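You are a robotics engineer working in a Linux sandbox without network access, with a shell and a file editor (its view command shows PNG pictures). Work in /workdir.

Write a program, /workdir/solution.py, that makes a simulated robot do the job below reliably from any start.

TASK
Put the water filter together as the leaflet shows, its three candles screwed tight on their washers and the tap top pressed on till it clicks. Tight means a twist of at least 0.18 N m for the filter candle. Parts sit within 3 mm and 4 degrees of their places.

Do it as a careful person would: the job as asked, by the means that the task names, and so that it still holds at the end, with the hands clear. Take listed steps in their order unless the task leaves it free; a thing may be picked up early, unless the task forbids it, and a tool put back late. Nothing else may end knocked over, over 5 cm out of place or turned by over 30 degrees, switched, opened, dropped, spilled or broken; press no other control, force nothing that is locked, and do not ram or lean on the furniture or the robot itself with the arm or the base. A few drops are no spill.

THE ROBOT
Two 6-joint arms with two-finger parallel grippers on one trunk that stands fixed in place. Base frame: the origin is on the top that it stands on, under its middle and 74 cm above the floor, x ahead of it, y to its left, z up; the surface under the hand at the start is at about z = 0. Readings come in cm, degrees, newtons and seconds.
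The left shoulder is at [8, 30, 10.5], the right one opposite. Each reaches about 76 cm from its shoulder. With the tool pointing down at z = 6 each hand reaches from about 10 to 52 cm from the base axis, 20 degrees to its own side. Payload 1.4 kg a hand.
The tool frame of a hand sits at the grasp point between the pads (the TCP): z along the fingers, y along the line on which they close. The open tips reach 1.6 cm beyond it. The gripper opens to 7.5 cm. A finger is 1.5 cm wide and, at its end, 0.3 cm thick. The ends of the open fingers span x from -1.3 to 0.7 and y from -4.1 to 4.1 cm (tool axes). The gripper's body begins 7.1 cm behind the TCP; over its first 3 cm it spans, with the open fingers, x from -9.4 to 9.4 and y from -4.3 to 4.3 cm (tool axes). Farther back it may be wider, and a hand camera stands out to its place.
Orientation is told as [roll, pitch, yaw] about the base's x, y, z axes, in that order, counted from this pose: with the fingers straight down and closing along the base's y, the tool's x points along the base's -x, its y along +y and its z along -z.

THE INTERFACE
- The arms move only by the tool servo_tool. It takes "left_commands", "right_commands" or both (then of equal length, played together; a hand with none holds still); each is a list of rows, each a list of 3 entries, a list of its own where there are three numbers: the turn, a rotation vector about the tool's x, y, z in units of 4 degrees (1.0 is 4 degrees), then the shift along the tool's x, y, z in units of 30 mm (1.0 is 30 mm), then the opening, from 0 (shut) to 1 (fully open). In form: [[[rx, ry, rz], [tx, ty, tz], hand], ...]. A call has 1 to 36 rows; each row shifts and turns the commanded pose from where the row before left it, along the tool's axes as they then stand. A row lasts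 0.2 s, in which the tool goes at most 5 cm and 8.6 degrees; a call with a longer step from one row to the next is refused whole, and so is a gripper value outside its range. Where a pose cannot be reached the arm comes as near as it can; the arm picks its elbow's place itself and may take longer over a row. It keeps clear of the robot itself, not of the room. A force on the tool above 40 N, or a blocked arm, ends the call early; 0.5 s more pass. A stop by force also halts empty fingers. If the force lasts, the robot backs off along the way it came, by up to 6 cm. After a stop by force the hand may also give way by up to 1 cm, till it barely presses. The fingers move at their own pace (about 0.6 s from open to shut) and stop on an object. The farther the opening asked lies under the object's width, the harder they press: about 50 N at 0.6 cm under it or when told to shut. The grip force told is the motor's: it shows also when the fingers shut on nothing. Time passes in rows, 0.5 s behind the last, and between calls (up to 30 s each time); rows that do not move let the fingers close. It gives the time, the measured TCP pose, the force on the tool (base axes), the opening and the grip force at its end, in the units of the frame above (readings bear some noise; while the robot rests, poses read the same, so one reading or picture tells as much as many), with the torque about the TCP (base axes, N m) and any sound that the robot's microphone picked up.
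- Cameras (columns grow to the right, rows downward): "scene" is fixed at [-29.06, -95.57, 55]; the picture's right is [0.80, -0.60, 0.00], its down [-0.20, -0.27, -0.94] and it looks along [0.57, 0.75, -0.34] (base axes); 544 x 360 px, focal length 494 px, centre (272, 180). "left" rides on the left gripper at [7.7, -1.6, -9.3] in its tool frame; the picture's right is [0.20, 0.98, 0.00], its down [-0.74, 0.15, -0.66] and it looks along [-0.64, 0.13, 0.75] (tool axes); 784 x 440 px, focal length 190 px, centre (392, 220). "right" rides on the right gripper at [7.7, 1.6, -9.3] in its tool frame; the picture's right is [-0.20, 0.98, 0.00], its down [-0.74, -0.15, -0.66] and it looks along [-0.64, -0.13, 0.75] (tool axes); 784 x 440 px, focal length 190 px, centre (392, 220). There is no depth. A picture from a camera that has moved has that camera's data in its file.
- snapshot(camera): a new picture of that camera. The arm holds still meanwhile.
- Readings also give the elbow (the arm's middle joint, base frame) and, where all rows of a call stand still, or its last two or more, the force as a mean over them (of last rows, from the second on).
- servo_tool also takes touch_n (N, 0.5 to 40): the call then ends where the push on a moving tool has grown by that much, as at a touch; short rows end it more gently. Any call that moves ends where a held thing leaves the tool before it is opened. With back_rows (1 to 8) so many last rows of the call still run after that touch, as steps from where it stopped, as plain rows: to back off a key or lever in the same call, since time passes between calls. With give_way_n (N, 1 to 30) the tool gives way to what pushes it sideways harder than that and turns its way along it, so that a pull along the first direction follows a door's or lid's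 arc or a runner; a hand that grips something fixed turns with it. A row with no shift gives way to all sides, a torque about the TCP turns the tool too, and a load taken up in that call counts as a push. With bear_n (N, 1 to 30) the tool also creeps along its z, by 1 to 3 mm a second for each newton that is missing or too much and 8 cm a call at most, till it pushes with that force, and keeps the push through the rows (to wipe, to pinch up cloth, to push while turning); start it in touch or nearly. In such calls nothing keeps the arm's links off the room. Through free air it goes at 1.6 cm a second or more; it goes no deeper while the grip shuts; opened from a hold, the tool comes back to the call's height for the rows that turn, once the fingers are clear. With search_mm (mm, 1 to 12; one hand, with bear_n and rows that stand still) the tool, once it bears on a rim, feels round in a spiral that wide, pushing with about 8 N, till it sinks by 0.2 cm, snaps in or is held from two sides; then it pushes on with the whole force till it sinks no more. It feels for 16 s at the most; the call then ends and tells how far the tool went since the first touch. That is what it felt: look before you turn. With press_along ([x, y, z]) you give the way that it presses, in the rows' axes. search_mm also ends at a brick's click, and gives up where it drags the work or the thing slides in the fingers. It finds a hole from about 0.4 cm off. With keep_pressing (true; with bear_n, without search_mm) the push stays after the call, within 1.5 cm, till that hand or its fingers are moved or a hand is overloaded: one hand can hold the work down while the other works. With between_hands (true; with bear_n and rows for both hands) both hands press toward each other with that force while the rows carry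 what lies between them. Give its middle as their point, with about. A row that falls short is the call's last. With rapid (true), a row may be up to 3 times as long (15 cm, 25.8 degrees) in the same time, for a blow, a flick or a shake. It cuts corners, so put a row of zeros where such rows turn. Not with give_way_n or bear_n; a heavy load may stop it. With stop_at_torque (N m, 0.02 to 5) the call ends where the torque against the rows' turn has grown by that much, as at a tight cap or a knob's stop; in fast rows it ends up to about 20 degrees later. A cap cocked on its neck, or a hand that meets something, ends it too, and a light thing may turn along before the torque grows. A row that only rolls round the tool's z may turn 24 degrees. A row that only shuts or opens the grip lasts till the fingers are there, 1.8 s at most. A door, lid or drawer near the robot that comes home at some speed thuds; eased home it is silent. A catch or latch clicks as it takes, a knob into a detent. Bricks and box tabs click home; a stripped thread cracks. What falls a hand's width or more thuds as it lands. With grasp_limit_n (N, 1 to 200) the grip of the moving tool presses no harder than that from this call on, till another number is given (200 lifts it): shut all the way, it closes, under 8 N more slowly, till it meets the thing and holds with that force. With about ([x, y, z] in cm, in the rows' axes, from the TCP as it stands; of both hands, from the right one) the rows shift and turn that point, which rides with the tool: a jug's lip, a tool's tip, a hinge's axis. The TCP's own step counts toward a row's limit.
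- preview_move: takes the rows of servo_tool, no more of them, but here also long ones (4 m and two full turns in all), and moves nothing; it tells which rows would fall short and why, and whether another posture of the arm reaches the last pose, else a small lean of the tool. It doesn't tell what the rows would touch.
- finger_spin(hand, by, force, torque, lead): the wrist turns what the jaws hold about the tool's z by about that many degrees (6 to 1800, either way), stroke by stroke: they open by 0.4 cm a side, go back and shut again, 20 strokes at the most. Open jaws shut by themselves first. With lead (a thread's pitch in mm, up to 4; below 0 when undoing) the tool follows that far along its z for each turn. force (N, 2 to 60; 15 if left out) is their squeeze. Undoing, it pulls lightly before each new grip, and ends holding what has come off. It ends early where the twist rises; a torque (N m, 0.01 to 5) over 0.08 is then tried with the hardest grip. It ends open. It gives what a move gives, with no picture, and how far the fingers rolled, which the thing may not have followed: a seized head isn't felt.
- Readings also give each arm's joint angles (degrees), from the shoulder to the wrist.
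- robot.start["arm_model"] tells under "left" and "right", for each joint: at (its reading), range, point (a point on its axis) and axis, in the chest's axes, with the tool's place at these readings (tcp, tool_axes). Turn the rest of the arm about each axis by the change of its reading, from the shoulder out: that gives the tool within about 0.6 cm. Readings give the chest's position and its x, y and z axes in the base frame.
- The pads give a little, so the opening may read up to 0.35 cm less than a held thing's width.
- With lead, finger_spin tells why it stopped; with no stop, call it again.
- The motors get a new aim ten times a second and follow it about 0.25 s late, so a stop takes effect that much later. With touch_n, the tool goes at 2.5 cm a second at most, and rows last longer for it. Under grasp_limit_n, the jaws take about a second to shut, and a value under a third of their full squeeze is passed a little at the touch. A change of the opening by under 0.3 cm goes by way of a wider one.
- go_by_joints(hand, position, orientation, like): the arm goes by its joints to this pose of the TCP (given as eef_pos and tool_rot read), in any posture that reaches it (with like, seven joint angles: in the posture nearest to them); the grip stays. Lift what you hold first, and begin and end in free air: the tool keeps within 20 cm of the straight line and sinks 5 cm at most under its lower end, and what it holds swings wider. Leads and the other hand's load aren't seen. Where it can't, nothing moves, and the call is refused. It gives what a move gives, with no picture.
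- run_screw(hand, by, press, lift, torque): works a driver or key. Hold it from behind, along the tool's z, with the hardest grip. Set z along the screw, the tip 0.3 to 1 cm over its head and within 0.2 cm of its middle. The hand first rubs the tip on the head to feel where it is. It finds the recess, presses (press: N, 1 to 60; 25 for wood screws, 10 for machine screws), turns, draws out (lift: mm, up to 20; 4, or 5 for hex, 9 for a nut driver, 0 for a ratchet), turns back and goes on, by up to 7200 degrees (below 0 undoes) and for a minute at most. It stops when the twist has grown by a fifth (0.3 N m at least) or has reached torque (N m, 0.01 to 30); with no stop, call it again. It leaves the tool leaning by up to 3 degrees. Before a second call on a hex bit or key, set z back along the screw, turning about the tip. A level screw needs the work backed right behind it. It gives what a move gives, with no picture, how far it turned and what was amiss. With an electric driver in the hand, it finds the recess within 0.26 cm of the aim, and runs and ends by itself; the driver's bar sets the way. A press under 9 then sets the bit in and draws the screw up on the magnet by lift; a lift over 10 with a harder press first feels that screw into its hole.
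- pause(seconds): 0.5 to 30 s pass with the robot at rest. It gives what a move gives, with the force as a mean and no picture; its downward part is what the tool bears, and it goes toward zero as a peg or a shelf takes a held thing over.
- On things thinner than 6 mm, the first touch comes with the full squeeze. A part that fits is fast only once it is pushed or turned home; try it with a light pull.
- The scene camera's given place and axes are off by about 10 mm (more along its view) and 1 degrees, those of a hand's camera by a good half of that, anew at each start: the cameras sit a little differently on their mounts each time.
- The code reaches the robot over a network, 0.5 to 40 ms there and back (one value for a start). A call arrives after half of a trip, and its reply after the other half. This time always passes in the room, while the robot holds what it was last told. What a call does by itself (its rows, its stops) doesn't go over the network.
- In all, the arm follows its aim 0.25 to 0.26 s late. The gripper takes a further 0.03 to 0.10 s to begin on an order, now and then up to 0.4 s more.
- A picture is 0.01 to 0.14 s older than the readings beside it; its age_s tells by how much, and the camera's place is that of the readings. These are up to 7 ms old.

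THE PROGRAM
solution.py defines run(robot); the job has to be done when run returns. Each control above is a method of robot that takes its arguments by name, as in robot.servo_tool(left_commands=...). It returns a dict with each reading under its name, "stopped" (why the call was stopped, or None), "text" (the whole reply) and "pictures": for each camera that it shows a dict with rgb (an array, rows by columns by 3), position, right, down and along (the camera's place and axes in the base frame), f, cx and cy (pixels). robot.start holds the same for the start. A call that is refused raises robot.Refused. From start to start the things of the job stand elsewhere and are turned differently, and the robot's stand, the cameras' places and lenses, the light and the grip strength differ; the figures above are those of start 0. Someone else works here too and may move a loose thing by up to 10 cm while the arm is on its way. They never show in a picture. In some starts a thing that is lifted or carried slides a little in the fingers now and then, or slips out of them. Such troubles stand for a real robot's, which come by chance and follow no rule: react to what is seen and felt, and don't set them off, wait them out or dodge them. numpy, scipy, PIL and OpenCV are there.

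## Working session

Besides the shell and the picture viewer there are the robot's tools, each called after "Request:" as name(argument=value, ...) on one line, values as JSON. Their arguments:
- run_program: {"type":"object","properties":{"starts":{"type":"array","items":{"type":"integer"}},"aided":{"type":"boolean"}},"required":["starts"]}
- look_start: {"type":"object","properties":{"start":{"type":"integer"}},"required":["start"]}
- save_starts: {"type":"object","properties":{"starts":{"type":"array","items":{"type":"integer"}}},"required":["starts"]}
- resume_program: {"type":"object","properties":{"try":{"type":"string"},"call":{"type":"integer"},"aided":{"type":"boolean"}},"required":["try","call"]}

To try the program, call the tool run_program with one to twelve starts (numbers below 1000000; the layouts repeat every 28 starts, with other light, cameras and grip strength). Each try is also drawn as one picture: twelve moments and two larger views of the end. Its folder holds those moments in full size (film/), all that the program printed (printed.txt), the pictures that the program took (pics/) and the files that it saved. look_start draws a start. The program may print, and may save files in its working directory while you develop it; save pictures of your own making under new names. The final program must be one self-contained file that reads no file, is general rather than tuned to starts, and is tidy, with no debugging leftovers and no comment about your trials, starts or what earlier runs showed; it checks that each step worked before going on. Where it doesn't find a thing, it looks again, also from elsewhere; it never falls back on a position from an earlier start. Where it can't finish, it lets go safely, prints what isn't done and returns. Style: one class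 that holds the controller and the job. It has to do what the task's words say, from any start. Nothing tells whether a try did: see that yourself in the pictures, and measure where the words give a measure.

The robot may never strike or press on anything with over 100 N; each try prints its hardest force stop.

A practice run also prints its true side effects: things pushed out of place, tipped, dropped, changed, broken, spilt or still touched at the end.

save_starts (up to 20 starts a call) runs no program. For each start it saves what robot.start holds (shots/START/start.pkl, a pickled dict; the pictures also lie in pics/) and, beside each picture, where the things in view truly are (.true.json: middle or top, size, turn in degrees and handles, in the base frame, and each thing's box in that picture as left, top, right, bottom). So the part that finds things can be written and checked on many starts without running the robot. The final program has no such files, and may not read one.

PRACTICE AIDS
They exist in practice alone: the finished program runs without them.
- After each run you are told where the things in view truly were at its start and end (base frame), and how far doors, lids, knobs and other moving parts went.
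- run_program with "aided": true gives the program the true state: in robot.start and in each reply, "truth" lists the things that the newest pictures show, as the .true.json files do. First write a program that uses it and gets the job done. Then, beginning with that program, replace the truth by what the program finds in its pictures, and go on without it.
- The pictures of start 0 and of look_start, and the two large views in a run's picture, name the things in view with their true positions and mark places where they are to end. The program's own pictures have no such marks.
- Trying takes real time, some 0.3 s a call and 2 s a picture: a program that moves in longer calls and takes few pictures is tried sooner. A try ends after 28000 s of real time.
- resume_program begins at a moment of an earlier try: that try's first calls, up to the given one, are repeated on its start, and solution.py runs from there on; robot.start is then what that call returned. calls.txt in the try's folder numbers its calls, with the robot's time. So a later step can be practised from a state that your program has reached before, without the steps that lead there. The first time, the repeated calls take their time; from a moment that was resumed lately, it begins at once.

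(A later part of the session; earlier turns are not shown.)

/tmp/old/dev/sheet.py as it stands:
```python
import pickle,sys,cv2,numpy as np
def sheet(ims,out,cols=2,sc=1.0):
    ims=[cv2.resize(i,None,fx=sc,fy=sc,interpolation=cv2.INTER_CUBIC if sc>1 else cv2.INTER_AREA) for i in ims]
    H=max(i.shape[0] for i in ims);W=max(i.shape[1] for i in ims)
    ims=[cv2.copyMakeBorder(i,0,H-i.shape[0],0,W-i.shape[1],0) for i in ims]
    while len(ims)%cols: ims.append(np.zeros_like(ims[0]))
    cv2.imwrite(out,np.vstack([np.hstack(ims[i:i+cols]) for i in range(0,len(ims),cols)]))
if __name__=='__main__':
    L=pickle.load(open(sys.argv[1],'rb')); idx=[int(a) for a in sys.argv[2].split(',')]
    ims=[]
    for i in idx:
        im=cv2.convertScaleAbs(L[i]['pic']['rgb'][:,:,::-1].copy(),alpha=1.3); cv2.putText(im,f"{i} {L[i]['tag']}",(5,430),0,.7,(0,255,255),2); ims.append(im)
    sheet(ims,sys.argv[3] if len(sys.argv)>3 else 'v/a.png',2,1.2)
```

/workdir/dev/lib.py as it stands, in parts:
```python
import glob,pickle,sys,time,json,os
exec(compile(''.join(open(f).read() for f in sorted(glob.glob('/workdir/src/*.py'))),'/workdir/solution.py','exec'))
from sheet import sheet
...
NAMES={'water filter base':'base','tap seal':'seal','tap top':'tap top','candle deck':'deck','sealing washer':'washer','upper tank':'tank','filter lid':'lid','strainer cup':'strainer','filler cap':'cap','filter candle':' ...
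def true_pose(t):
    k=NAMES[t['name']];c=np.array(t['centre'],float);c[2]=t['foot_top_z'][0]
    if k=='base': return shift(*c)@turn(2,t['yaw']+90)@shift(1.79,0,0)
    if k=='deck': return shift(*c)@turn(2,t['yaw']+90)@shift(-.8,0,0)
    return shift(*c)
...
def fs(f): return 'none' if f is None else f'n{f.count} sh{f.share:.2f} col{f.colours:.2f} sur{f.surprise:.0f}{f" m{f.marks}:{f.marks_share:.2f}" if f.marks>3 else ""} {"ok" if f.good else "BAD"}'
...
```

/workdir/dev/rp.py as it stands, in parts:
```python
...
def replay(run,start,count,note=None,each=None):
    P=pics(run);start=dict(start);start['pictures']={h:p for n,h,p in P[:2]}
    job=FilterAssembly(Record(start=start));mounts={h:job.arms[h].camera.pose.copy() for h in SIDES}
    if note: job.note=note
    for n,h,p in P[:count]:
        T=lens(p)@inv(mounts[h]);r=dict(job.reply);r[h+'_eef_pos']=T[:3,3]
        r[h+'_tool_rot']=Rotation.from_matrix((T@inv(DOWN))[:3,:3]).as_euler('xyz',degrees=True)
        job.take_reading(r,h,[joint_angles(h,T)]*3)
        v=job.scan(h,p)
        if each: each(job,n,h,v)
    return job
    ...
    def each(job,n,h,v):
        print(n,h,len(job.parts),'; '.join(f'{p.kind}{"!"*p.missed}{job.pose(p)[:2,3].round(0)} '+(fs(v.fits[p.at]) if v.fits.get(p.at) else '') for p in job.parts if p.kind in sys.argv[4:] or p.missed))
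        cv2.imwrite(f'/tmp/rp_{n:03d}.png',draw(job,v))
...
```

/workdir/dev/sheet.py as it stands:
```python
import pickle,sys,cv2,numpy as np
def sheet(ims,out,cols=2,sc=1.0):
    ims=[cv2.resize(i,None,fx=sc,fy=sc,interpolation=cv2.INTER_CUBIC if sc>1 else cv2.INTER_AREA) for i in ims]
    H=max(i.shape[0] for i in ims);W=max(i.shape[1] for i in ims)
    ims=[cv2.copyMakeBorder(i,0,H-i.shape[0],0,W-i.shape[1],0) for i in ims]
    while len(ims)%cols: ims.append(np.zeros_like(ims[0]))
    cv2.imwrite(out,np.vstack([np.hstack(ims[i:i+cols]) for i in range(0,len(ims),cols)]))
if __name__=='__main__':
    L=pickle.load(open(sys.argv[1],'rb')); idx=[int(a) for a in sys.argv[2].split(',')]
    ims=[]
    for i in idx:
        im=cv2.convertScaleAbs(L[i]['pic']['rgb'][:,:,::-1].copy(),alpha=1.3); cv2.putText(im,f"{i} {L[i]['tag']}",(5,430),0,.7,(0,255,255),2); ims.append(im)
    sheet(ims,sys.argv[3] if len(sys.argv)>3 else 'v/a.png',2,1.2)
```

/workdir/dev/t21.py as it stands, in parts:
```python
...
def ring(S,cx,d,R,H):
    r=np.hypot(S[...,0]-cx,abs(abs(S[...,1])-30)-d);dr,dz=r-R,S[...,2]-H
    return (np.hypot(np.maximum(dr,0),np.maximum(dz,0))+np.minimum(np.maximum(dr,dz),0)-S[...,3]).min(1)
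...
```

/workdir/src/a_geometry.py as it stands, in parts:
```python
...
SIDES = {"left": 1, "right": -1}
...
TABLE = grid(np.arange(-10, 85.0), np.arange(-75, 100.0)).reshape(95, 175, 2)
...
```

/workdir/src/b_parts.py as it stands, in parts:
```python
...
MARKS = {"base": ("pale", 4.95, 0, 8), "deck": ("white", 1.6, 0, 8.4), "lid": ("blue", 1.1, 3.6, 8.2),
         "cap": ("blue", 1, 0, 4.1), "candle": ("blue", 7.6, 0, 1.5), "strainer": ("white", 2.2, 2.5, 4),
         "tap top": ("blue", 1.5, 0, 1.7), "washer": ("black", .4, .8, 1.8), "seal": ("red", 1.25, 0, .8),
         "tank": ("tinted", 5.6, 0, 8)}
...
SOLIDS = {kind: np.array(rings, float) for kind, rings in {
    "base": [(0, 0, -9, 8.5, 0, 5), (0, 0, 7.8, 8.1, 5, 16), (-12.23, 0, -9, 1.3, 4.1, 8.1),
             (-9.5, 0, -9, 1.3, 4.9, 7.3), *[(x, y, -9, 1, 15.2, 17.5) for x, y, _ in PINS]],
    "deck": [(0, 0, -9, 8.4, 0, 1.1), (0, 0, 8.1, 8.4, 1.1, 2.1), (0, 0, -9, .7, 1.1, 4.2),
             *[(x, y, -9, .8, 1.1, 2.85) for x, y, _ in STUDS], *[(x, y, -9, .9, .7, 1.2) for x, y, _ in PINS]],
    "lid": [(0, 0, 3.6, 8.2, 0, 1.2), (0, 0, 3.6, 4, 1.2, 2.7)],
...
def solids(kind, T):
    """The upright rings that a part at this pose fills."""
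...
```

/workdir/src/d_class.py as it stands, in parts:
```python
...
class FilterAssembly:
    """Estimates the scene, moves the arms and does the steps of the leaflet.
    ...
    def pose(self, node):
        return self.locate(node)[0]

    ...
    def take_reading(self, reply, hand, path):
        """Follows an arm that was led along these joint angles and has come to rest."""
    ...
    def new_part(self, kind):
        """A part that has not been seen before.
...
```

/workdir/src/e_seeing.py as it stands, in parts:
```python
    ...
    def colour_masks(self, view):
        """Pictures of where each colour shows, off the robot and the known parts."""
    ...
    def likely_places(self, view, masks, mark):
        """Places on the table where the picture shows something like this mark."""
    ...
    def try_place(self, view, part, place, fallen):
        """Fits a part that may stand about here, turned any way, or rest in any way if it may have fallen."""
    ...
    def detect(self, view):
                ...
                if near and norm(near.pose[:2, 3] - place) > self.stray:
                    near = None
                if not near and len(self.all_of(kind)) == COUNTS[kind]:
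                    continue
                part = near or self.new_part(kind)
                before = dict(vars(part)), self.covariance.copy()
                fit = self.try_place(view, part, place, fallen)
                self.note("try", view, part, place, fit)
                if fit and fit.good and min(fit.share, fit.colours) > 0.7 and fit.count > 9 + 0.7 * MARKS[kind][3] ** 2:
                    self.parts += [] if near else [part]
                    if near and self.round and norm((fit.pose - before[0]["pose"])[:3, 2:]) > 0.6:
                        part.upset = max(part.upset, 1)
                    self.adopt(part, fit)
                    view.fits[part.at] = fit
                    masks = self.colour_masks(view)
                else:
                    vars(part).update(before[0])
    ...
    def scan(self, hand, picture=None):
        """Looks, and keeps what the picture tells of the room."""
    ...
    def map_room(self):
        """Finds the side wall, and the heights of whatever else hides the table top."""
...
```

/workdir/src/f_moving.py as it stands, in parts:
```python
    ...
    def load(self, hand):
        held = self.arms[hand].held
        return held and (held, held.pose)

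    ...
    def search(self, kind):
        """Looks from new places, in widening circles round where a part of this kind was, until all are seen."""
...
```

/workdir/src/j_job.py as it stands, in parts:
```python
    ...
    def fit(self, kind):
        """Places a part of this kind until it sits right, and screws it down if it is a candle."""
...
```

View /workdir/v/a.png

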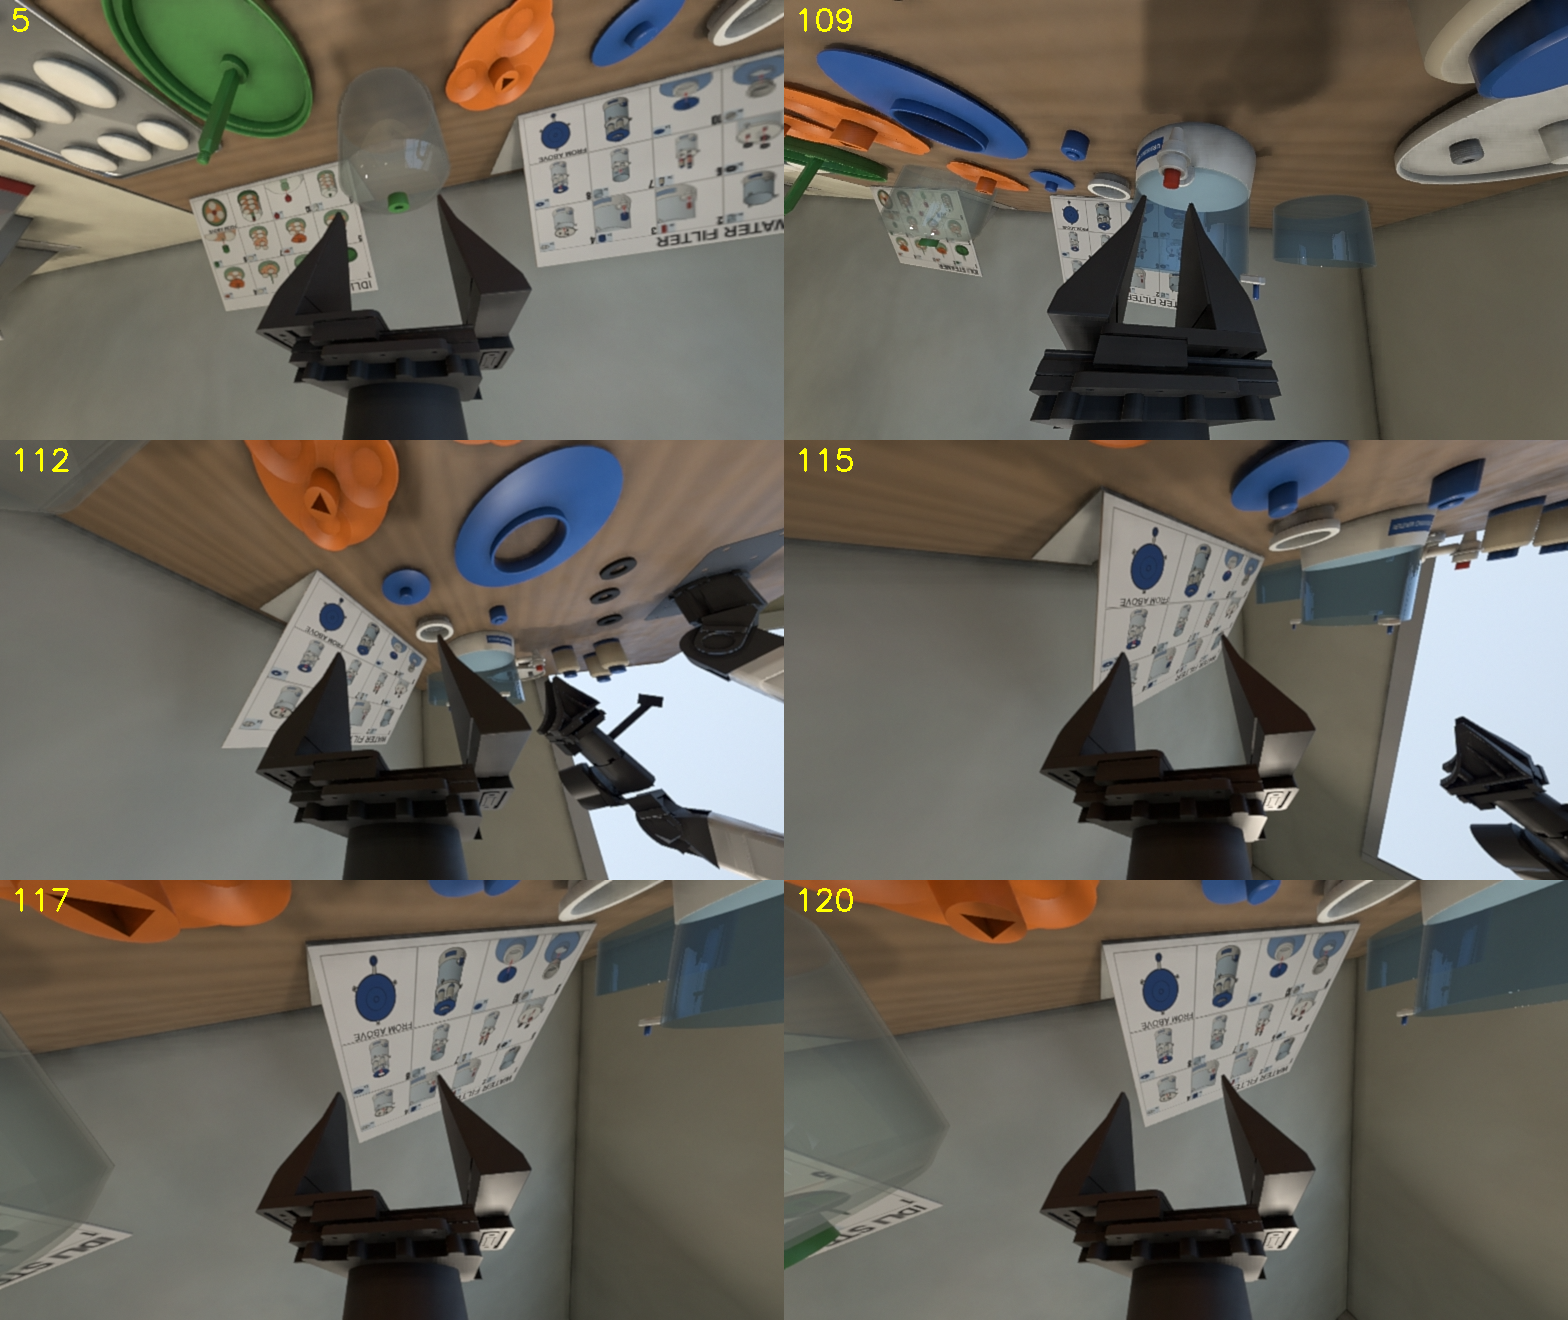

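```bash
cd /workdir; cat > dev/_q.py <<'EOF'
import lib,re
src=''.join(open(f).read() for f in sorted(lib.glob.glob('/workdir/src/*.py')))
from rp import *
import rp
src=src.replace('min(fit.share, fit.colours) > 0.7 and','min(fit.share, fit.colours) > (0.66 if len(self.sightings)==3 else 0.7) and')
G={};exec(compile(src,'x','exec'),G);rp.FilterAssembly=G['FilterAssembly']
start=pickle.load(open('runs/054_start128/log.pkl','rb'))[0][2]
def note(w,*b):
    if w=='try' and b[1].kind=='tap top' and b[3] and b[3].share>.55: print('      try',b[1].kind,np.round(b[2],1),fs(b[3]))
def each(job,n,h,v):
    if n==76: job.round=1;job.map_room()
    if n>76: job.stray=99
    if 78<n<110: return
    print(n,h,len(job.parts),'; '.join(f'{p.kind}{"!"*p.missed}{job.pose(p)[:2,3].round(0)} '+(fs(v.fits[p.at]) if v.fits.get(p.at) and p.kind=='tap top' else '') for p in job.parts if p.kind=='tap top' or p.missed), 'table at real',job.table[tuple((np.array([35,20])-TABLE[0,0]).astype(int))],'false',job.table[tuple((np.array([58,0])-TABLE[0,0]).astype(int))])
    if n in(76,176): cv2.imwrite(f'v/c{n}.png',cv2.resize((np.minimum(job.clutter,25)*10).astype('u1')[::-1,::-1],None,fx=5,fy=5,interpolation=0))
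replay('053_start128',start,62,note,each)
EOF
python3 dev/_q.py | cut -c1-200
```

```text
0 left 5  table at real 1.0 false 1.0
      try tap top [59.   1.5] n18 sh0.60 col0.94 sur5 BAD
0 right 5  table at real 1.0 false 1.0
3 left 5  table at real 1.0 false 1.0
      try tap top [58.2 -0.2] n18 sh0.67 col0.92 sur25 ok
5 right 6 tap top[51. -6.] n18 sh0.67 col0.92 sur25 ok table at real 1.0 false 1.0
      try tap top [36.9 19.8] n14 sh1.00 col0.93 sur0 ok
9 left 8 tap top[35. 20.] n14 sh1.00 col0.93 sur0 ok table at real 1.0 false 1.0
12 right 8 candle![22. 48.] ; tap top[35. 20.]  table at real 1.0 false 1.0
15 left 11 tap top[35. 20.] n25 sh1.00 col0.90 sur0 ok table at real 1.0 false 1.0
17 right 11 deck![33. 65.] ; candle![22. 48.] ; tap top[35. 20.] ; washer![16. 35.] ; washer![19. 25.]  table at real 1.0 false 1.0
20 left 13 candle![22. 48.] ; tap top[35. 20.] ; washer![16. 35.] ; washer![19. 25.]  table at real 1.0 false 1.0
      try tap top [57.8 -2.7] n26 sh0.72 col0.95 sur20 ok
23 right 13 base![42. 35.] ; candle!![22. 48.] ; candle![14. 58.] ; tap top[53. -2.] n26 sh0.72 col0.95 sur20 ok; strainer![48. 18.] ; washer![16. 35.] ; washer![19. 25.] ; tank![58. 59.]  table at re
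26 left 13 base![42. 35.] ; tap top[53. -2.] ; strainer![48. 18.] ; washer![16. 35.] ; washer![19. 25.] ; tank![58. 59.]  table at real 1.0 false 1.0
28 right 13 base!![42. 35.] ; tap top[52. -1.] n18 sh0.78 col0.92 sur9 ok; lid![31.  5.] ; strainer!![48. 18.] ; washer![16. 35.] ; washer!![19. 25.] ; tank![58. 59.]  table at real 1.0 false 1.0
      try tap top [70.1  9.2] n18 sh0.55 col0.67 sur0 BAD
32 left 14 tap top![52. -1.] n17 sh0.35 col0.99 sur12 BAD; lid![31.  5.] ; washer![16. 35.] ; washer!![19. 25.] ; tank![58. 59.]  table at real 1.0 false 1.0
      try tap top [45.9 -3.6] n12 sh0.75 col0.87 sur0 ok
35 right 14 tap top[45. -4.] n12 sh0.75 col0.87 sur0 ok; lid![31.  5.] ; washer![16. 35.] ; washer!![19. 25.] ; tank![58. 59.]  table at real 1.0 false 1.0
39 left 14 tap top[45. -4.] ; lid![31.  5.] ; washer![16. 35.] ; washer!![19. 25.]  table at real 1.0 false 1.0
      try tap top [54.4  5.3] n18 sh0.62 col0.25 sur0 BAD
42 right 14 base![42. 35.] ; tap top![45. -4.] n33 sh0.00 col0.12 sur0 BAD; lid![31.  5.] ; strainer![48. 18.] ; washer![16. 35.] ; washer!![19. 25.] ; tank![58. 59.] ; cap![47.  5.]  table at real 1.
      try tap top [35.7 20.2] n14 sh1.00 col0.87 sur0 ok
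46 left 14 tap top[35. 20.] n14 sh1.00 col0.87 sur0 ok; washer![16. 35.] ; tank!![58. 59.] ; cap![47.  5.]  table at real 1.0 false 1.0
49 right 14 tap top[35. 20.] ; washer![16. 35.] ; tank!![58. 59.] ; cap![47.  5.]  table at real 1.0 false 1.0
51 left 14 tap top[35. 20.] n14 sh1.00 col0.89 sur0 ok; washer![16. 35.] ; tank!![58. 59.]  table at real 1.0 false 1.0
54 left 14 tap top[35. 20.] ; washer![16. 35.] ; tank!![58. 59.]  table at real 1.0 false 1.0
56 left 14 tap top[35. 20.] ; washer![16. 35.] ; tank!![58. 59.]  table at real 1.0 false 1.0
60 left 14 tap top[35. 20.] ; washer![16. 35.]  table at real 1.0 false 1.0
63 left 14 tap top[35. 20.] ; washer![16. 35.]  table at real 1.0 false 1.0
      try tap top [51. -4.] n20 sh0.75 col0.89 sur1 ok
67 right 14 base![42. 35.] ; tap top[51. -4.] n20 sh0.75 col0.89 sur1 ok; lid![31.  5.] ; washer![16. 35.] ; cap![48.  5.]  table at real 1.0 false 1.0
69 right 14 base!![42. 35.] ; candle![13. 49.] ; tap top[51. -4.] ; lid!![31.  5.] ; strainer![48. 18.] ; washer![16. 35.] ; tank![58. 59.] ; cap!![48.  5.]  table at real 1.0 false 1.0
72 right 14 base!![42. 35.] ; candle![13. 49.] ; tap top[51. -4.] n18 sh0.78 col0.88 sur7 ok; lid!!![31.  5.] ; washer![19. 18.] ; strainer![48. 18.] ; washer![16. 35.] ; tank![58. 59.] ; cap!!![48.  
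74 right 14 base!![42. 35.] ; candle!![13. 49.] ; candle![14. 58.] ; tap top[52. -4.] n12 sh0.67 col0.88 sur8 ok; lid!!!![31.  5.] ; washer![19. 18.] ; strainer!![48. 18.] ; washer![16. 35.] ; tank![5
76 right 14 base!!![42. 35.] ; candle!![13. 49.] ; candle![14. 58.] ; tap top[52. -5.] n22 sh0.78 col0.94 sur10 ok; lid!!!!![31.  5.] ; washer!![19. 18.] ; strainer!!![48. 18.] ; washer![16. 35.] ; wa
      try tap top [35.2 19.8] n13 sh1.00 col0.92 sur0 ok
      try tap top [55.2 -6.6] n26 sh0.77 col0.86 sur1 ok
112 right 14 base![41. 35.] ; candle!![13. 49.] ; candle![22. 48.] ; tap top[55. -6.] n26 sh0.77 col0.86 sur1 ok; lid![30.  4.] ; washer!![19. 18.] ; strainer![48. 18.] ; washer![16. 35.] ; seal!![56.
      try tap top [ 45.  -12.9] n34 sh0.57 col0.71 sur8 BAD
      try tap top [ 44.3 -12.7] n24 sh0.56 col0.86 sur20 BAD
115 right 14 base!![41. 35.] ; candle!![13. 49.] ; candle!![22. 48.] ; tap top![55. -6.] n26 sh0.26 col0.10 sur8 BAD; lid![30.  4.] ; washer!![19. 18.] ; strainer!![48. 18.] ; washer![16. 35.] ; seal!
117 right 14 base!!![41. 35.] ; candle!![13. 49.] ; candle!![22. 48.] ; tap top!![55. -6.] n18 sh0.00 col0.06 sur0 BAD; lid![30.  4.] ; washer!![19. 18.] ; strainer!!![48. 18.] ; washer![16. 35.] ; se
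120 right 14 base!!!![41. 35.] ; candle!![13. 49.] ; candle!![22. 48.] ; tap top[55. -7.] n11 sh0.80 col0.84 sur12 ok; lid![30.  4.] ; washer!![19. 18.] ; strainer!!!![48. 18.] ; washer![16. 35.] ; se
122 left 14 candle!![13. 49.] ; tap top[55. -7.] ; washer!![19. 18.] ; washer![16. 35.] ; seal!!![56. 46.]  table at real 1.0 false 1.0
124 right 14 candle!![13. 49.] ; tap top[55. -7.] n26 sh0.67 col0.94 sur17 ok; washer!![19. 18.] ; washer![16. 35.] ; seal!!![56. 46.] ; cap![47.  4.]  table at real 1.0 false 1.0
126 right 14 base![41. 35.] ; candle!![13. 49.] ; tap top[55. -7.] n20 sh0.60 col0.88 sur18 BAD; lid![30.  5.] ; washer!![19. 18.] ; strainer![48. 18.] ; washer![16. 35.] ; seal!!![56. 46.] ; cap!![47
132 left 14 base![41. 35.] ; candle!![13. 49.] ; tap top![55. -7.] n25 sh0.21 col0.00 sur1 BAD; lid![30.  5.] ; washer!![19. 18.] ; strainer![48. 18.] ; washer![16. 35.] ; seal!!![56. 46.]  table at r
134 left 14 base![41. 35.] ; candle!![13. 49.] ; tap top!![55. -7.] n25 sh0.27 col0.00 sur3 BAD; lid![30.  5.] ; washer!![19. 18.] ; strainer![48. 18.] ; washer![16. 35.] ; seal!!![56. 46.]  table at 
      try tap top [35.2 20.2] n17 sh1.00 col0.88 sur0 ok
137 left 14 candle!![13. 49.] ; tap top[35. 20.] n17 sh1.00 col0.88 sur0 ok; washer!![19. 18.] ; strainer!![48. 18.] ; washer![16. 35.] ; seal!!![56. 46.] ; tank![58. 59.]  table at real 1.0 false 1.0
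139 left 14 candle!![13. 49.] ; tap top[35. 20.] ; washer!![19. 18.] ; strainer!![48. 18.] ; washer![16. 35.] ; seal!!![56. 46.] ; tank![58. 59.]  table at real 1.0 false 1.0
141 left 14 candle!![13. 49.] ; tap top[35. 20.] n32 sh1.00 col0.91 sur1 ok; washer!![19. 18.] ; washer![16. 35.] ; seal!!![56. 46.] ; tank![58. 59.]  table at real 1.0 false 1.0
145 right 14 candle!![13. 49.] ; tap top[35. 20.] ; washer!![19. 18.] ; washer![16. 35.] ; seal!!![56. 46.] ; tank![58. 59.]  table at real 1.0 false 1.0
      try tap top [37.8 -3.2] n12 sh0.60 col0.82 sur0 BAD
      try tap top [30.3 -5. ] n11 sh0.63 col0.96 sur0 ok
      try tap top [22.7 -1. ] n11 sh0.71 col0.98 sur0 ok
147 right 14 base![41. 35.] ; deck![33. 65.] ; candle!![13. 49.] ; candle![22. 48.] ; tap top![35. 20.] n18 sh0.00 col0.00 sur0 BAD; lid![30.  5.] ; washer!![19. 18.] ; washer!![16. 35.] ; seal!!![56.
151 left 14 base![41. 35.] ; deck![33. 65.] ; candle!![13. 49.] ; candle![22. 48.] ; tap top![35. 20.] ; lid![30.  5.] ; washer!![19. 18.] ; washer!![16. 35.] ; seal!!![56. 46.] ; tank!![58. 59.]  tab
153 left 14 base![41. 35.] ; deck![33. 65.] ; candle!![13. 49.] ; candle![22. 48.] ; tap top![35. 20.] ; lid![30.  5.] ; washer!![19. 18.] ; washer!![16. 35.] ; seal!!![56. 46.] ; tank!![58. 59.]  tab
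155 left 14 candle!![13. 49.] ; candle![22. 48.] ; tap top[35. 20.] n21 sh1.00 col0.85 sur0 ok; strainer![48. 18.] ; washer!![16. 35.] ; seal!!![56. 46.] ; tank!![58. 59.]  table at real 1.0 false 1.0
157 left 14 candle!![13. 49.] ; candle![22. 48.] ; tap top[35. 20.] ; washer!![16. 35.] ; seal!!![56. 46.] ; tank!![58. 59.]  table at real 1.0 false 1.0
159 left 14 candle!![13. 49.] ; candle![22. 48.] ; tap top[35. 20.] ; washer!![16. 35.] ; seal!!![56. 46.] ; tank!![58. 59.]  table at real 1.0 false 1.0
162 right 14 candle!![13. 49.] ; candle![22. 48.] ; tap top[35. 20.] ; washer!![16. 35.] ; seal!!![56. 46.] ; tank!![58. 59.] ; cap![47.  5.]  table at real 1.0 false 1.0
164 left 14 candle!![13. 49.] ; candle![22. 48.] ; tap top[35. 20.] n20 sh1.00 col0.93 sur0 ok; washer!![16. 35.] ; seal!!![56. 46.] ; tank!![58. 59.] ; cap!![47.  5.]  table at real 1.0 false 1.0
166 right 14 candle!![13. 49.] ; candle![22. 48.] ; tap top[35. 20.] ; washer!![16. 35.] ; seal!!![56. 46.] ; tank!![58. 59.] ; cap!![47.  5.]  table at real 1.0 false 1.0
168 left 14 candle!![13. 49.] ; candle![22. 48.] ; tap top[35. 20.] ; washer!![16. 35.] ; seal!!!![56. 46.]  table at real 1.0 false 1.0
171 left 14 candle!![13. 49.] ; tap top![35. 20.] n12 sh0.00 col0.00 sur0 BAD; strainer![48. 18.] ; washer!![16. 35.] ; seal!!!![56. 46.]  table at real 1.0 false 1.0
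174 left 14 tap top![35. 20.] ; strainer![48. 18.] ; washer!![16. 35.] ; seal!!!![56. 46.]  table at real 1.0 false 1.0
      try tap top [37.1 -5. ] n10 sh0.89 col0.72 sur0 ok
      try tap top [29.4 -6.4] n18 sh0.62 col0.96 sur1 ok
      try tap top [21.3 -3.2] n9 sh0.71 col1.00 sur0 ok
      try tap top [22.7 -5.9] n23 sh0.56 col1.00 sur1 BAD
      try tap top [26.7 -8.2] n18 sh0.62 col0.97 sur1 ok
176 right 14 base![41. 35.] ; deck![33. 65.] ; candle![22. 48.] ; tap top![35. 20.] ; washer![19. 18.] ; strainer!![48. 18.] ; washer!![16. 35.] ; seal!!!![56. 46.] ; cap![47.  5.]  table at real 1.0 
```

```bash
cd /workdir; sed -n 40,70p dev/lib.py; ls runs/*/log.pkl | wc -l; python3 - <<'EOF'
import glob,re,collections
c=collections.Counter();long=[]
for f in sorted(glob.glob('runs/0[2-9][0-9]*/notes.txt')):
    t=open(f).read()
    if 'STEP seal' not in t: continue
    n=len(re.findall(r'(?m)^\d+ look',t.split('STEP seal')[0]));c[n]+=1
    if n>16: long.append((f[5:-10],n))
print(sorted(c.items()));print(long)
EOF
cat src/c_vision.py | sed -n 150,291p
```

```text
        if each: each(job,v,0)
    for n,(name,kw,r) in enumerate(L[:stop]):
        if name=='servo_tool': job.take_reading(r,'left' if 'left_commands' in kw else 'right',[])
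        if name=='snapshot' and kw['camera']!='scene':
            v=job.scan(kw['camera'],r['pictures'][kw['camera']])
            if each: each(job,v,n)
    return job
def room_picture(job):
    im=cv2.applyColorMap((job.clutter*8).clip(0,255).astype('u1'),cv2.COLORMAP_JET);im=cv2.resize(im,None,fx=4,fy=4,interpolation=0)
    px=lambda x,y:(int((y+75.5)*4),int((x+10.5)*4))
    for p in job.parts: cv2.circle(im,px(*job.pose(p)[:2,3]),int(SOLIDS[p.kind][0,3]*4),(255,255,255),1)
    cv2.line(im,px(80,-75),px(80,job.wall),(0,255,0));cv2.line(im,px(-10,job.wall),px(80,job.wall),(0,255,0))
    return im[::-1,::-1].copy()
def load_job(path):
    st=pickle.load(open(path,'rb'));st=st[0] if isinstance(st,tuple) else st
    job=FilterAssembly.__new__(FilterAssembly);vars(job).update(st);job.room=None;return job

_load_job=load_job
def load_job(path):
    job=_load_job(path)
    for h,a in job.arms.items(): vars(a).setdefault('parked',PARKED[h])
    for p in job.parts: vars(p).setdefault('sureness',0)
    return job
172
[(10, 77), (11, 19), (12, 9), (13, 6), (14, 1), (15, 4), (16, 1), (18, 1), (20, 1), (28, 3)]
[('022_start10', 20), ('022_start11', 28), ('037_start604', 18), ('039_start623', 28), ('042_start638', 28)]
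        keep &= (before + after < 0.4 * size) & (far | (layers.min(1) == 0))
    # Beyond the bare table there may be anything: a window, a leaflet, an arm. The picture tells what.
    beyond &= kind != "tank"
    beside = sample(view.tone, pixels[:, None] + np.array([[-4], [4]]) * normals[:, None])
    beyond &= norm(beside - tones[:, 1:3], axis=2) > 0.1
    jumps = np.diff(np.where(beyond[..., None], beside, tones[:, 1:3]), axis=1)[:, 0]
    keep &= ~beyond.any(1) | (norm(jumps, axis=1) > 0.17)
    return Record(points=points[keep], normals=normals[keep], jumps=jumps[keep]) if keep.sum() >= 8 else None


def group_edges(view, camera, group, T, others):
    """Like expected_edges, for parts that sit together at these poses in the frame T."""
    scene, found = [(kind, T @ pose) for kind, pose in group], []
    for i, (_, pose) in enumerate(group):
        edges = expected_edges(view, camera, *scene[i], scene[:i] + scene[i + 1:] + others)
        found += [(apply(pose, edges.points), edges.normals, edges.jumps)] if edges else []
    return Record(**dict(zip(("points", "normals", "jumps"), map(np.vstack, zip(*found))))) if found else None


def pixel_motions(view, M, points):
    """Pixels of points in the frame M, and how they move with a small motion of that frame."""
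    seen = apply(M, points)
    slopes = (M[:2, :3] - (seen[:, :2] / seen[:, 2:])[:, :, None] * M[2, :3]) * view.focal / seen[:, 2, None, None]
    return project(view, seen), np.concatenate([slopes, np.cross(points[:, None], slopes)], -1)


def edge_strength(view, pixels, normals, jumps, half=1.2):
    """How much of each expected jump the picture shows at each of that edge's trial pixels."""
    step = sample(view.tone, pixels + half * normals[:, None]) - sample(view.tone, pixels - half * normals[:, None])
    size = norm(jumps, axis=1)[:, None]
    along = (step @ jumps[:, :, None])[..., 0] / size
    return (along - 0.35 * np.sqrt(np.maximum(np.einsum("ijk,ijk->ij", step, step) - along ** 2, 0))) / size


def edge_offsets(view, pixels, edges, reach):
    """How far along its normal each edge really lies, and whether it was found."""
    trials, normals = np.arange(-reach, reach + 0.1, 0.5), edges.normals[:, None]
    strength = edge_strength(view, pixels[:, None] + trials[:, None] * normals, edges.normals, edges.jumps)
    best = (strength * (1 - 0.4 * (trials / reach) ** 2)).argmax(1)
    found = (strength[np.arange(len(best)), best] > 0.2) & (best > 0) & (best < len(trials) - 1)
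    offsets, window = trials[best], np.arange(-2, 2.1, 0.5)
    for _ in range(2):
        line = sample(view.rgb, pixels[:, None] + (offsets[:, None] + window)[..., None] * normals)
        rise = (line[:, -2:] - line[:, :2]).sum(1)
        weights = np.maximum((np.diff(line, axis=1) * rise[:, None]).sum(-1), 0) ** 2 + 1e-6
        offsets = offsets + np.clip(weights @ (window[1:] - 0.25) / weights.sum(1), -0.7, 0.7)
    return offsets, found


def coarse_motion(view, M, edges, prior):
    """The small motion, out of those that the prior allows, that best lays the edges on the picture."""
    few = np.linspace(0, len(edges.points) - 1, min(len(edges.points), 64)).astype(int)
    pixels, motions = pixel_motions(view, M, edges.points[few])
    normals, root = edges.normals[few], np.linalg.cholesky(prior + 1e-12 * np.eye(6))
    _, sizes, ways = np.linalg.svd((normals[:, None] @ motions)[:, 0] @ root / np.sqrt(len(few)), full_matrices=False)
    step = 1.0
    while np.prod(2 * (3 * sizes // step) + 1) > 5000:
        step *= 1.15
    trials = grid(*[np.arange(-(3 * s // step), 3 * s // step + 1) * step / max(s, 1e-6) for s in sizes])
    trials = trials[norm(trials, axis=1) < 3.5]
    moves = trials @ ways @ root.T
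    strength = edge_strength(view, pixels[:, None] + (motions @ moves.T).swapaxes(1, 2), normals,
                             edges.jumps[few], 1.2 * step)
    return moves[(np.clip(strength, -0.1, 0.5).mean(0) - 0.004 * (trials ** 2).sum(1)).argmax()], step


def fit_edges(view, M, edges_at, prior):
    """Fits a model, expected at the pose M in the camera, to the picture.

    Gives its small motion, the information that the picture holds on that (matrix and
    vector), the number of edge points and the share of them that agree, and the same two
    for the marks: those points that show how the model is turned about its z.
    """
    edges = edges_at(np.eye(4))
    if edges is None:
        return None
    motion, step = coarse_motion(view, M, edges, prior)
    for reach in (1.5 + 1.5 * round(step), 3, 2):
        if reach > 2 and motion.any():
            edges = edges_at(as_pose(motion))
            if edges is None:
                return None
        pixels, motions = pixel_motions(view, M @ as_pose(motion), edges.points)
        rows = (edges.normals[:, None] @ motions)[:, 0]
        offsets, found = edge_offsets(view, pixels, edges, reach)
        wanted, blur = offsets + rows @ motion, np.hypot(0.55, 0.025 * norm(rows[:, :3], axis=1))
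        for _ in range(4):
            weights = found / (1 + ((wanted - rows @ motion) * 3 / reach) ** 2) / blur ** 2
            matrix, vector = rows.T @ (rows * weights[:, None]), rows.T @ (weights * wanted)
            motion = prior @ solve(np.eye(6) + matrix @ prior, vector)
    agree = found & (abs(wanted - rows @ motion) < 1.6 * blur)
    marks = abs(rows[:, 5]) > 1.5 * norm(rows[:, :3], axis=1)
    return Record(motion=motion, matrix=matrix, vector=vector, count=len(rows), marks=marks.sum(),
                  misfit=np.where(found, np.minimum(abs(wanted - rows @ motion), 2), 2).mean(),
                  share=agree.sum() / (len(rows) + found.sum()) * 2,
                  marks_share=agree[marks].sum() / (marks.sum() + found[marks].sum() + 1e-9) * 2)


def explains_better(loose, plain, held):
    """Whether a fit that allows for a mishap is so much better than the plain one that there has been one."""
    if held and loose.count > 0.8 * plain.count and loose.misfit < plain.misfit - 0.22:
        return True
    least = max(min(0.7 + 0.025 * held * loose.surprise, 0.92), plain.share + (-0.03 if plain.surprise > 12 else 0.15))
    return loose.count > 0.6 * plain.count and loose.share > least


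def best_turn(view, camera, kind, T, others):
    """The turn about its axis with which a part's off-centre features match the picture best."""
    support, fine = {0: 0}, np.arange(-5, 5.0)
    for yaw in range(0, PERIODS[kind], 10):
        M = inv(camera) @ T @ turn(2, yaw)
        edges = expected_edges(view, camera, kind, camera @ M, others)
        if edges:
            rows = (edges.normals[:, None] @ pixel_motions(view, M, edges.points)[1])[:, 0]
            marks = abs(rows[:, 5]) > 1.5 * norm(rows[:, :3], axis=1)
            if marks.any():
                pixels = project(view, apply(M @ turn(2, fine), edges.points[marks])).swapaxes(0, 1)
                strength = edge_strength(view, pixels, edges.normals[marks], edges.jumps[marks], 2)
                support.update(zip(yaw + fine, (np.clip(strength, -0.1, 0.5) - 0.12).sum(0)))
    return max(support, key=support.get)


def finger_edges(view, mount, gap):
    """The dark outline of the fingers, for the camera at this mount."""
    pieces = finger_pieces(gap)
    corners = project(view, apply(inv(mount), pieces)).astype("f4")
    hulls = [cv2.convexHull(c, returnPoints=False)[:, 0] for c in corners]
    points, normals = [], []
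    for piece, corner, hull in zip(pieces, corners, hulls):
        for a, b in zip(hull, np.roll(hull, -1)):
            normal = unit((corner[b] - corner[a])[::-1] * [1, -1])
            normal *= np.sign(normal @ (corner[a] - corner.mean(0)))
            count = int(norm(corner[b] - corner[a]) / 3) + 1
            for point in piece[a] + (np.arange(count)[:, None] + 0.5) / count * (piece[b] - piece[a]):
                outside = project(view, apply(inv(mount), point)) + normal
                if point[2] > -4.3 and outside[1] < view.centre[1] + 56 and all(
                        cv2.pointPolygonTest(c[h], tuple(outside), False) < 0 for c, h in zip(corners, hulls)):
                    points.append(point)
                    normals.append(normal)
    if len(points) < 8:
        return None
    return Record(points=np.array(points), normals=np.array(normals), jumps=np.tile([0.4, 0, 0], (len(points), 1)))
```

```bash
cd /workdir; cat > dev/cand.py <<'EOF'
"""all detection candidates in the surveys of aided runs, true and false"""
from lib import *
import re
from multiprocessing import Pool
def one(run):
    try:
        t=open(f'runs/{run}/notes.txt').read();stop=int(re.search(r'(?m)^(\d+) STEP seal',t).group(1))
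        L=load_log_to(run,stop)
    except Exception as e: return []
    truth={}
    for n,k,r in L:
        for x in r.get('truth',[]):
            if x['name'] in NAMES: truth[NAMES[x['name']],round(x['centre'][0]),round(x['centre'][1])]=true_pose(x)[:2,3]
    out=[];detect=FilterAssembly.detect
    def probe(job,view):
        parts=job.parts
        for kind,mark in MARKS.items():
            job.parts=[p for p in parts if p.kind!=kind];masks=job.colour_masks(view)
            for place in job.likely_places(view,masks,mark):
                if any(norm(place-ring[:2])<ring[3]+SOLIDS[kind][0,3]-.5 for p in job.parts if not p.parent for ring in solids(p.kind,p.pose)[:2]): continue
                cov=job.covariance.copy();part=job.new_part(kind);fit=job.try_place(view,part,place,False);job.covariance=cov
                if fit and fit.good and min(fit.share,fit.colours)>.6 and fit.count>9+.7*MARKS[kind][3]**2:
                    d=min([norm(fit.pose[:2,3]-v) for k,v in truth.items() if k[0]==kind],default=99)
                    out.append((run,len(job.sightings),view.hand,kind,d,fit.count,fit.share,fit.colours,fit.surprise,fit.misfit,*fit.pose[:2,3]))
        job.parts=parts
    class J(FilterAssembly):
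        def note(s,w,*a):
            if w=='look' and not s.probed: probe(s,a[1])
            if w=='look': s.probed=False
        probed=False
        def detect(s,view): probe(s,view);s.probed=True;detect(s,view)
    job=J(Record(start=L[0][2]))
    for h in SIDES: job.scan(h,L[0][2]['pictures'][h])
    for name,kw,r in L:
        if name=='servo_tool': job.take_reading(r,'left' if 'left_commands' in kw else 'right',[])
        if name=='snapshot': job.scan(kw['camera'],r['pictures'][kw['camera']])
    return out
def load_log_to(run,stop):
    L=pickle.load(open(f'runs/{run}/log.pkl','rb'))
    for c in ('left','right'):
        files=sorted(glob.glob(f'runs/{run}/pics/*_{c}.png'),key=lambda f:int(os.path.basename(f).split('_')[0]))
        ps=[(n,r['pictures'][c]) for n,(name,kw,r) in enumerate(L) if c in r['pictures']]
        assert len(ps)==len(files)
        for (n,p),f in zip(ps,files):
            if n<=stop: p['rgb']=cv2.imread(f)[:,:,::-1].copy()
    return L[:stop+1]
def runs(): return [f.split('/')[1] for f in sorted(glob.glob('runs/0[2-9][0-9]*/log.pkl')) if f>'runs/021']
if __name__=='__main__':
    R=[x for o in Pool(2).imap(one,runs()) for x in o];pickle.dump(R,open('/tmp/cand.pkl','wb'));print(len(R),len({r[0] for r in R}))
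EOF
time python3 dev/cand.py
```

```text
100 2
real	0m21.696s
user	0m40.032s
sys	0m0.560s
```

```bash
cd /workdir; for r in 042_start638 039_start623 043_start91 050_start666; do ls runs/$r/pics 2>/dev/null | wc -l; done; df -h /workdir | tail -1; du -sh runs; python3 - <<'EOF'
import pickle,glob
for run in ('042_start638','039_start623','043_start91'):
    L=pickle.load(open(f'runs/{run}/log.pkl','rb'))
    for c in ('left','right'):
        print(run,c,len(glob.glob(f'runs/{run}/pics/*_{c}.png')),len([1 for name,kw,r in L if c in r['pictures']]), sorted(glob.glob(f'runs/{run}/pics/*_{c}.png'))[:2])
EOF
```

```text
0
0
0
70
/dev/vda        252G   20G   63G  24% /
17G	runs
042_start638 left 0 160 []
042_start638 right 0 21 []
039_start623 left 0 85 []
039_start623 right 0 60 []
043_start91 left 0 133 []
043_start91 right 0 20 []
```

Request:
save_starts(starts=[100,101,102,103,104,105,106,107,108,109,110,111,112,113,114,115,116,117])

```text
shots/100: start.pkl, pics/000_scene.true.json, pics/000_right.true.json, pics/000_left.true.json
shots/101: start.pkl, pics/000_scene.true.json, pics/000_right.true.json, pics/000_left.true.json
shots/102: start.pkl, pics/000_scene.true.json, pics/000_right.true.json, pics/000_left.true.json
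shots/103: start.pkl, pics/000_scene.true.json, pics/000_right.true.json, pics/000_left.true.json
shots/104: start.pkl, pics/000_scene.true.json, pics/000_right.true.json, pics/000_left.true.json
shots/105: start.pkl, pics/000_scene.true.json, pics/000_right.true.json, pics/000_left.true.json
shots/106: start.pkl, pics/000_scene.true.json, pics/000_right.true.json, pics/000_left.true.json
shots/107: start.pkl, pics/000_scene.true.json, pics/000_right.true.json, pics/000_left.true.json
shots/108: start.pkl, pics/000_scene.true.json, pics/000_right.true.json, pics/000_left.true.json
shots/109: start.pkl, pics/000_scene.true.json, pics/000_right.true.json, pics/000_left.true.json
shots/110: start.pkl, pics/000_scene.true.json, pics/000_right.true.json, pics/000_left.true.json
shots/111: start.pkl, pics/000_scene.true.json, pics/000_right.true.json, pics/000_left.true.json
shots/112: start.pkl, pics/000_scene.true.json, pics/000_right.true.json, pics/000_left.true.json
shots/113: start.pkl, pics/000_scene.true.json, pics/000_right.true.json, pics/000_left.true.json
shots/114: start.pkl, pics/000_scene.true.json, pics/000_right.true.json, pics/000_left.true.json
shots/115: start.pkl, pics/000_scene.true.json, pics/000_right.true.json, pics/000_left.true.json
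shots/116: start.pkl, pics/000_scene.true.json, pics/000_right.true.json, pics/000_left.true.json
shots/117: start.pkl, pics/000_scene.true.json, pics/000_right.true.json, pics/000_left.true.json
```

Request:
save_starts(starts=[118,119,120,121,122,123,124,125,126,127,128,129,130,131,132,133,134,135])

```text
shots/118: start.pkl, pics/000_scene.true.json, pics/000_right.true.json, pics/000_left.true.json
shots/119: start.pkl, pics/000_scene.true.json, pics/000_right.true.json, pics/000_left.true.json
shots/120: start.pkl, pics/000_scene.true.json, pics/000_right.true.json, pics/000_left.true.json
shots/121: start.pkl, pics/000_scene.true.json, pics/000_right.true.json, pics/000_left.true.json
shots/122: start.pkl, pics/000_scene.true.json, pics/000_right.true.json, pics/000_left.true.json
shots/123: start.pkl, pics/000_scene.true.json, pics/000_right.true.json, pics/000_left.true.json
shots/124: start.pkl, pics/000_scene.true.json, pics/000_right.true.json, pics/000_left.true.json
shots/125: start.pkl, pics/000_scene.true.json, pics/000_right.true.json, pics/000_left.true.json
shots/126: start.pkl, pics/000_scene.true.json, pics/000_right.true.json, pics/000_left.true.json
shots/127: start.pkl, pics/000_scene.true.json, pics/000_right.true.json, pics/000_left.true.json
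shots/128: start.pkl, pics/000_scene.true.json, pics/000_right.true.json, pics/000_left.true.json
shots/129: start.pkl, pics/000_scene.true.json, pics/000_right.true.json, pics/000_left.true.json
shots/130: start.pkl, pics/000_scene.true.json, pics/000_right.true.json, pics/000_left.true.json
shots/131: start.pkl, pics/000_scene.true.json, pics/000_right.true.json, pics/000_left.true.json
shots/132: start.pkl, pics/000_scene.true.json, pics/000_right.true.json, pics/000_left.true.json
shots/133: start.pkl, pics/000_scene.true.json, pics/000_right.true.json, pics/000_left.true.json
shots/134: start.pkl, pics/000_scene.true.json, pics/000_right.true.json, pics/000_left.true.json
shots/135: start.pkl, pics/000_scene.true.json, pics/000_right.true.json, pics/000_left.true.json
```

```bash
cd /workdir; for d in runs/*; do n=$(ls $d/pics 2>/dev/null | wc -l); [ $n -gt 0 ] && echo -n "${d#runs/}:$n "; done; echo; ls shots/100 shots/100/pics; head -c 600 shots/100/pics/000_scene.true.json
```

```text
002_start1:1 046_start100:348 046_start101:312 046_start102:330 046_start103:302 046_start104:362 046_start105:294 046_start106:296 046_start107:290 046_start108:320 046_start109:316 046_start110:290 046_start111:314 047_start665:58 048_start112:294 048_start113:292 048_start114:292 048_start115:298 048_start116:288 048_start117:298 048_start118:320 048_start119:302 048_start120:308 048_start121:316 048_start122:310 048_start123:80 049_start123:376 050_start666:70 050_start667:68 050_start668:60 050_start669:64 051_start666:70 051_start667:170 051_start670:72 051_start671:64 052_start670:60 052_start672:72 052_start673:84 053_start124:360 053_start125:300 053_start126:316 053_start127:400 053_start128:230 053_start129:342 053_start130:292 053_start131:282 053_start132:298 053_start133:290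 053_start134:316 053_start135:334 054_start128:56 
shots/100:
pics
start.pkl

shots/100/pics:
000_left.json
000_left.png
000_left.true.json
000_right.json
000_right.png
000_right.true.json
000_scene.json
000_scene.png
000_scene.true.json
{"time_s": 0.0, "things": [{"name": "water filter base", "centre": [39.7, 35.0, 8.8], "size": [18.1, 23.6, 17.5], "yaw": -90.0, "tilt": 0, "foot_top_z": [0.0, 17.5], "box": [249, 148, 336, 234]}, {"name": "candle deck", "centre": [34.3, 64.4, 2.1], "size": [17.8, 18.6, 4.2], "yaw": -89.0, "tilt": 0, "foot_top_z": [0.0, 4.2], "box": [211, 124, 268, 168]}, {"name": "sealing washer", "centre": [19.0, 17.6, 0.4], "size": [3.7, 3.5, 0.8], "yaw": -97.0, "tilt": 0, "foot_top_z": [0.0, 0.8], "box": [229, 278, 244, 293]}, {"name": "sealing washer", "centre": [15.8, 35.0, 0.4], "size": [3.7, 3.5, 0.8], 
```

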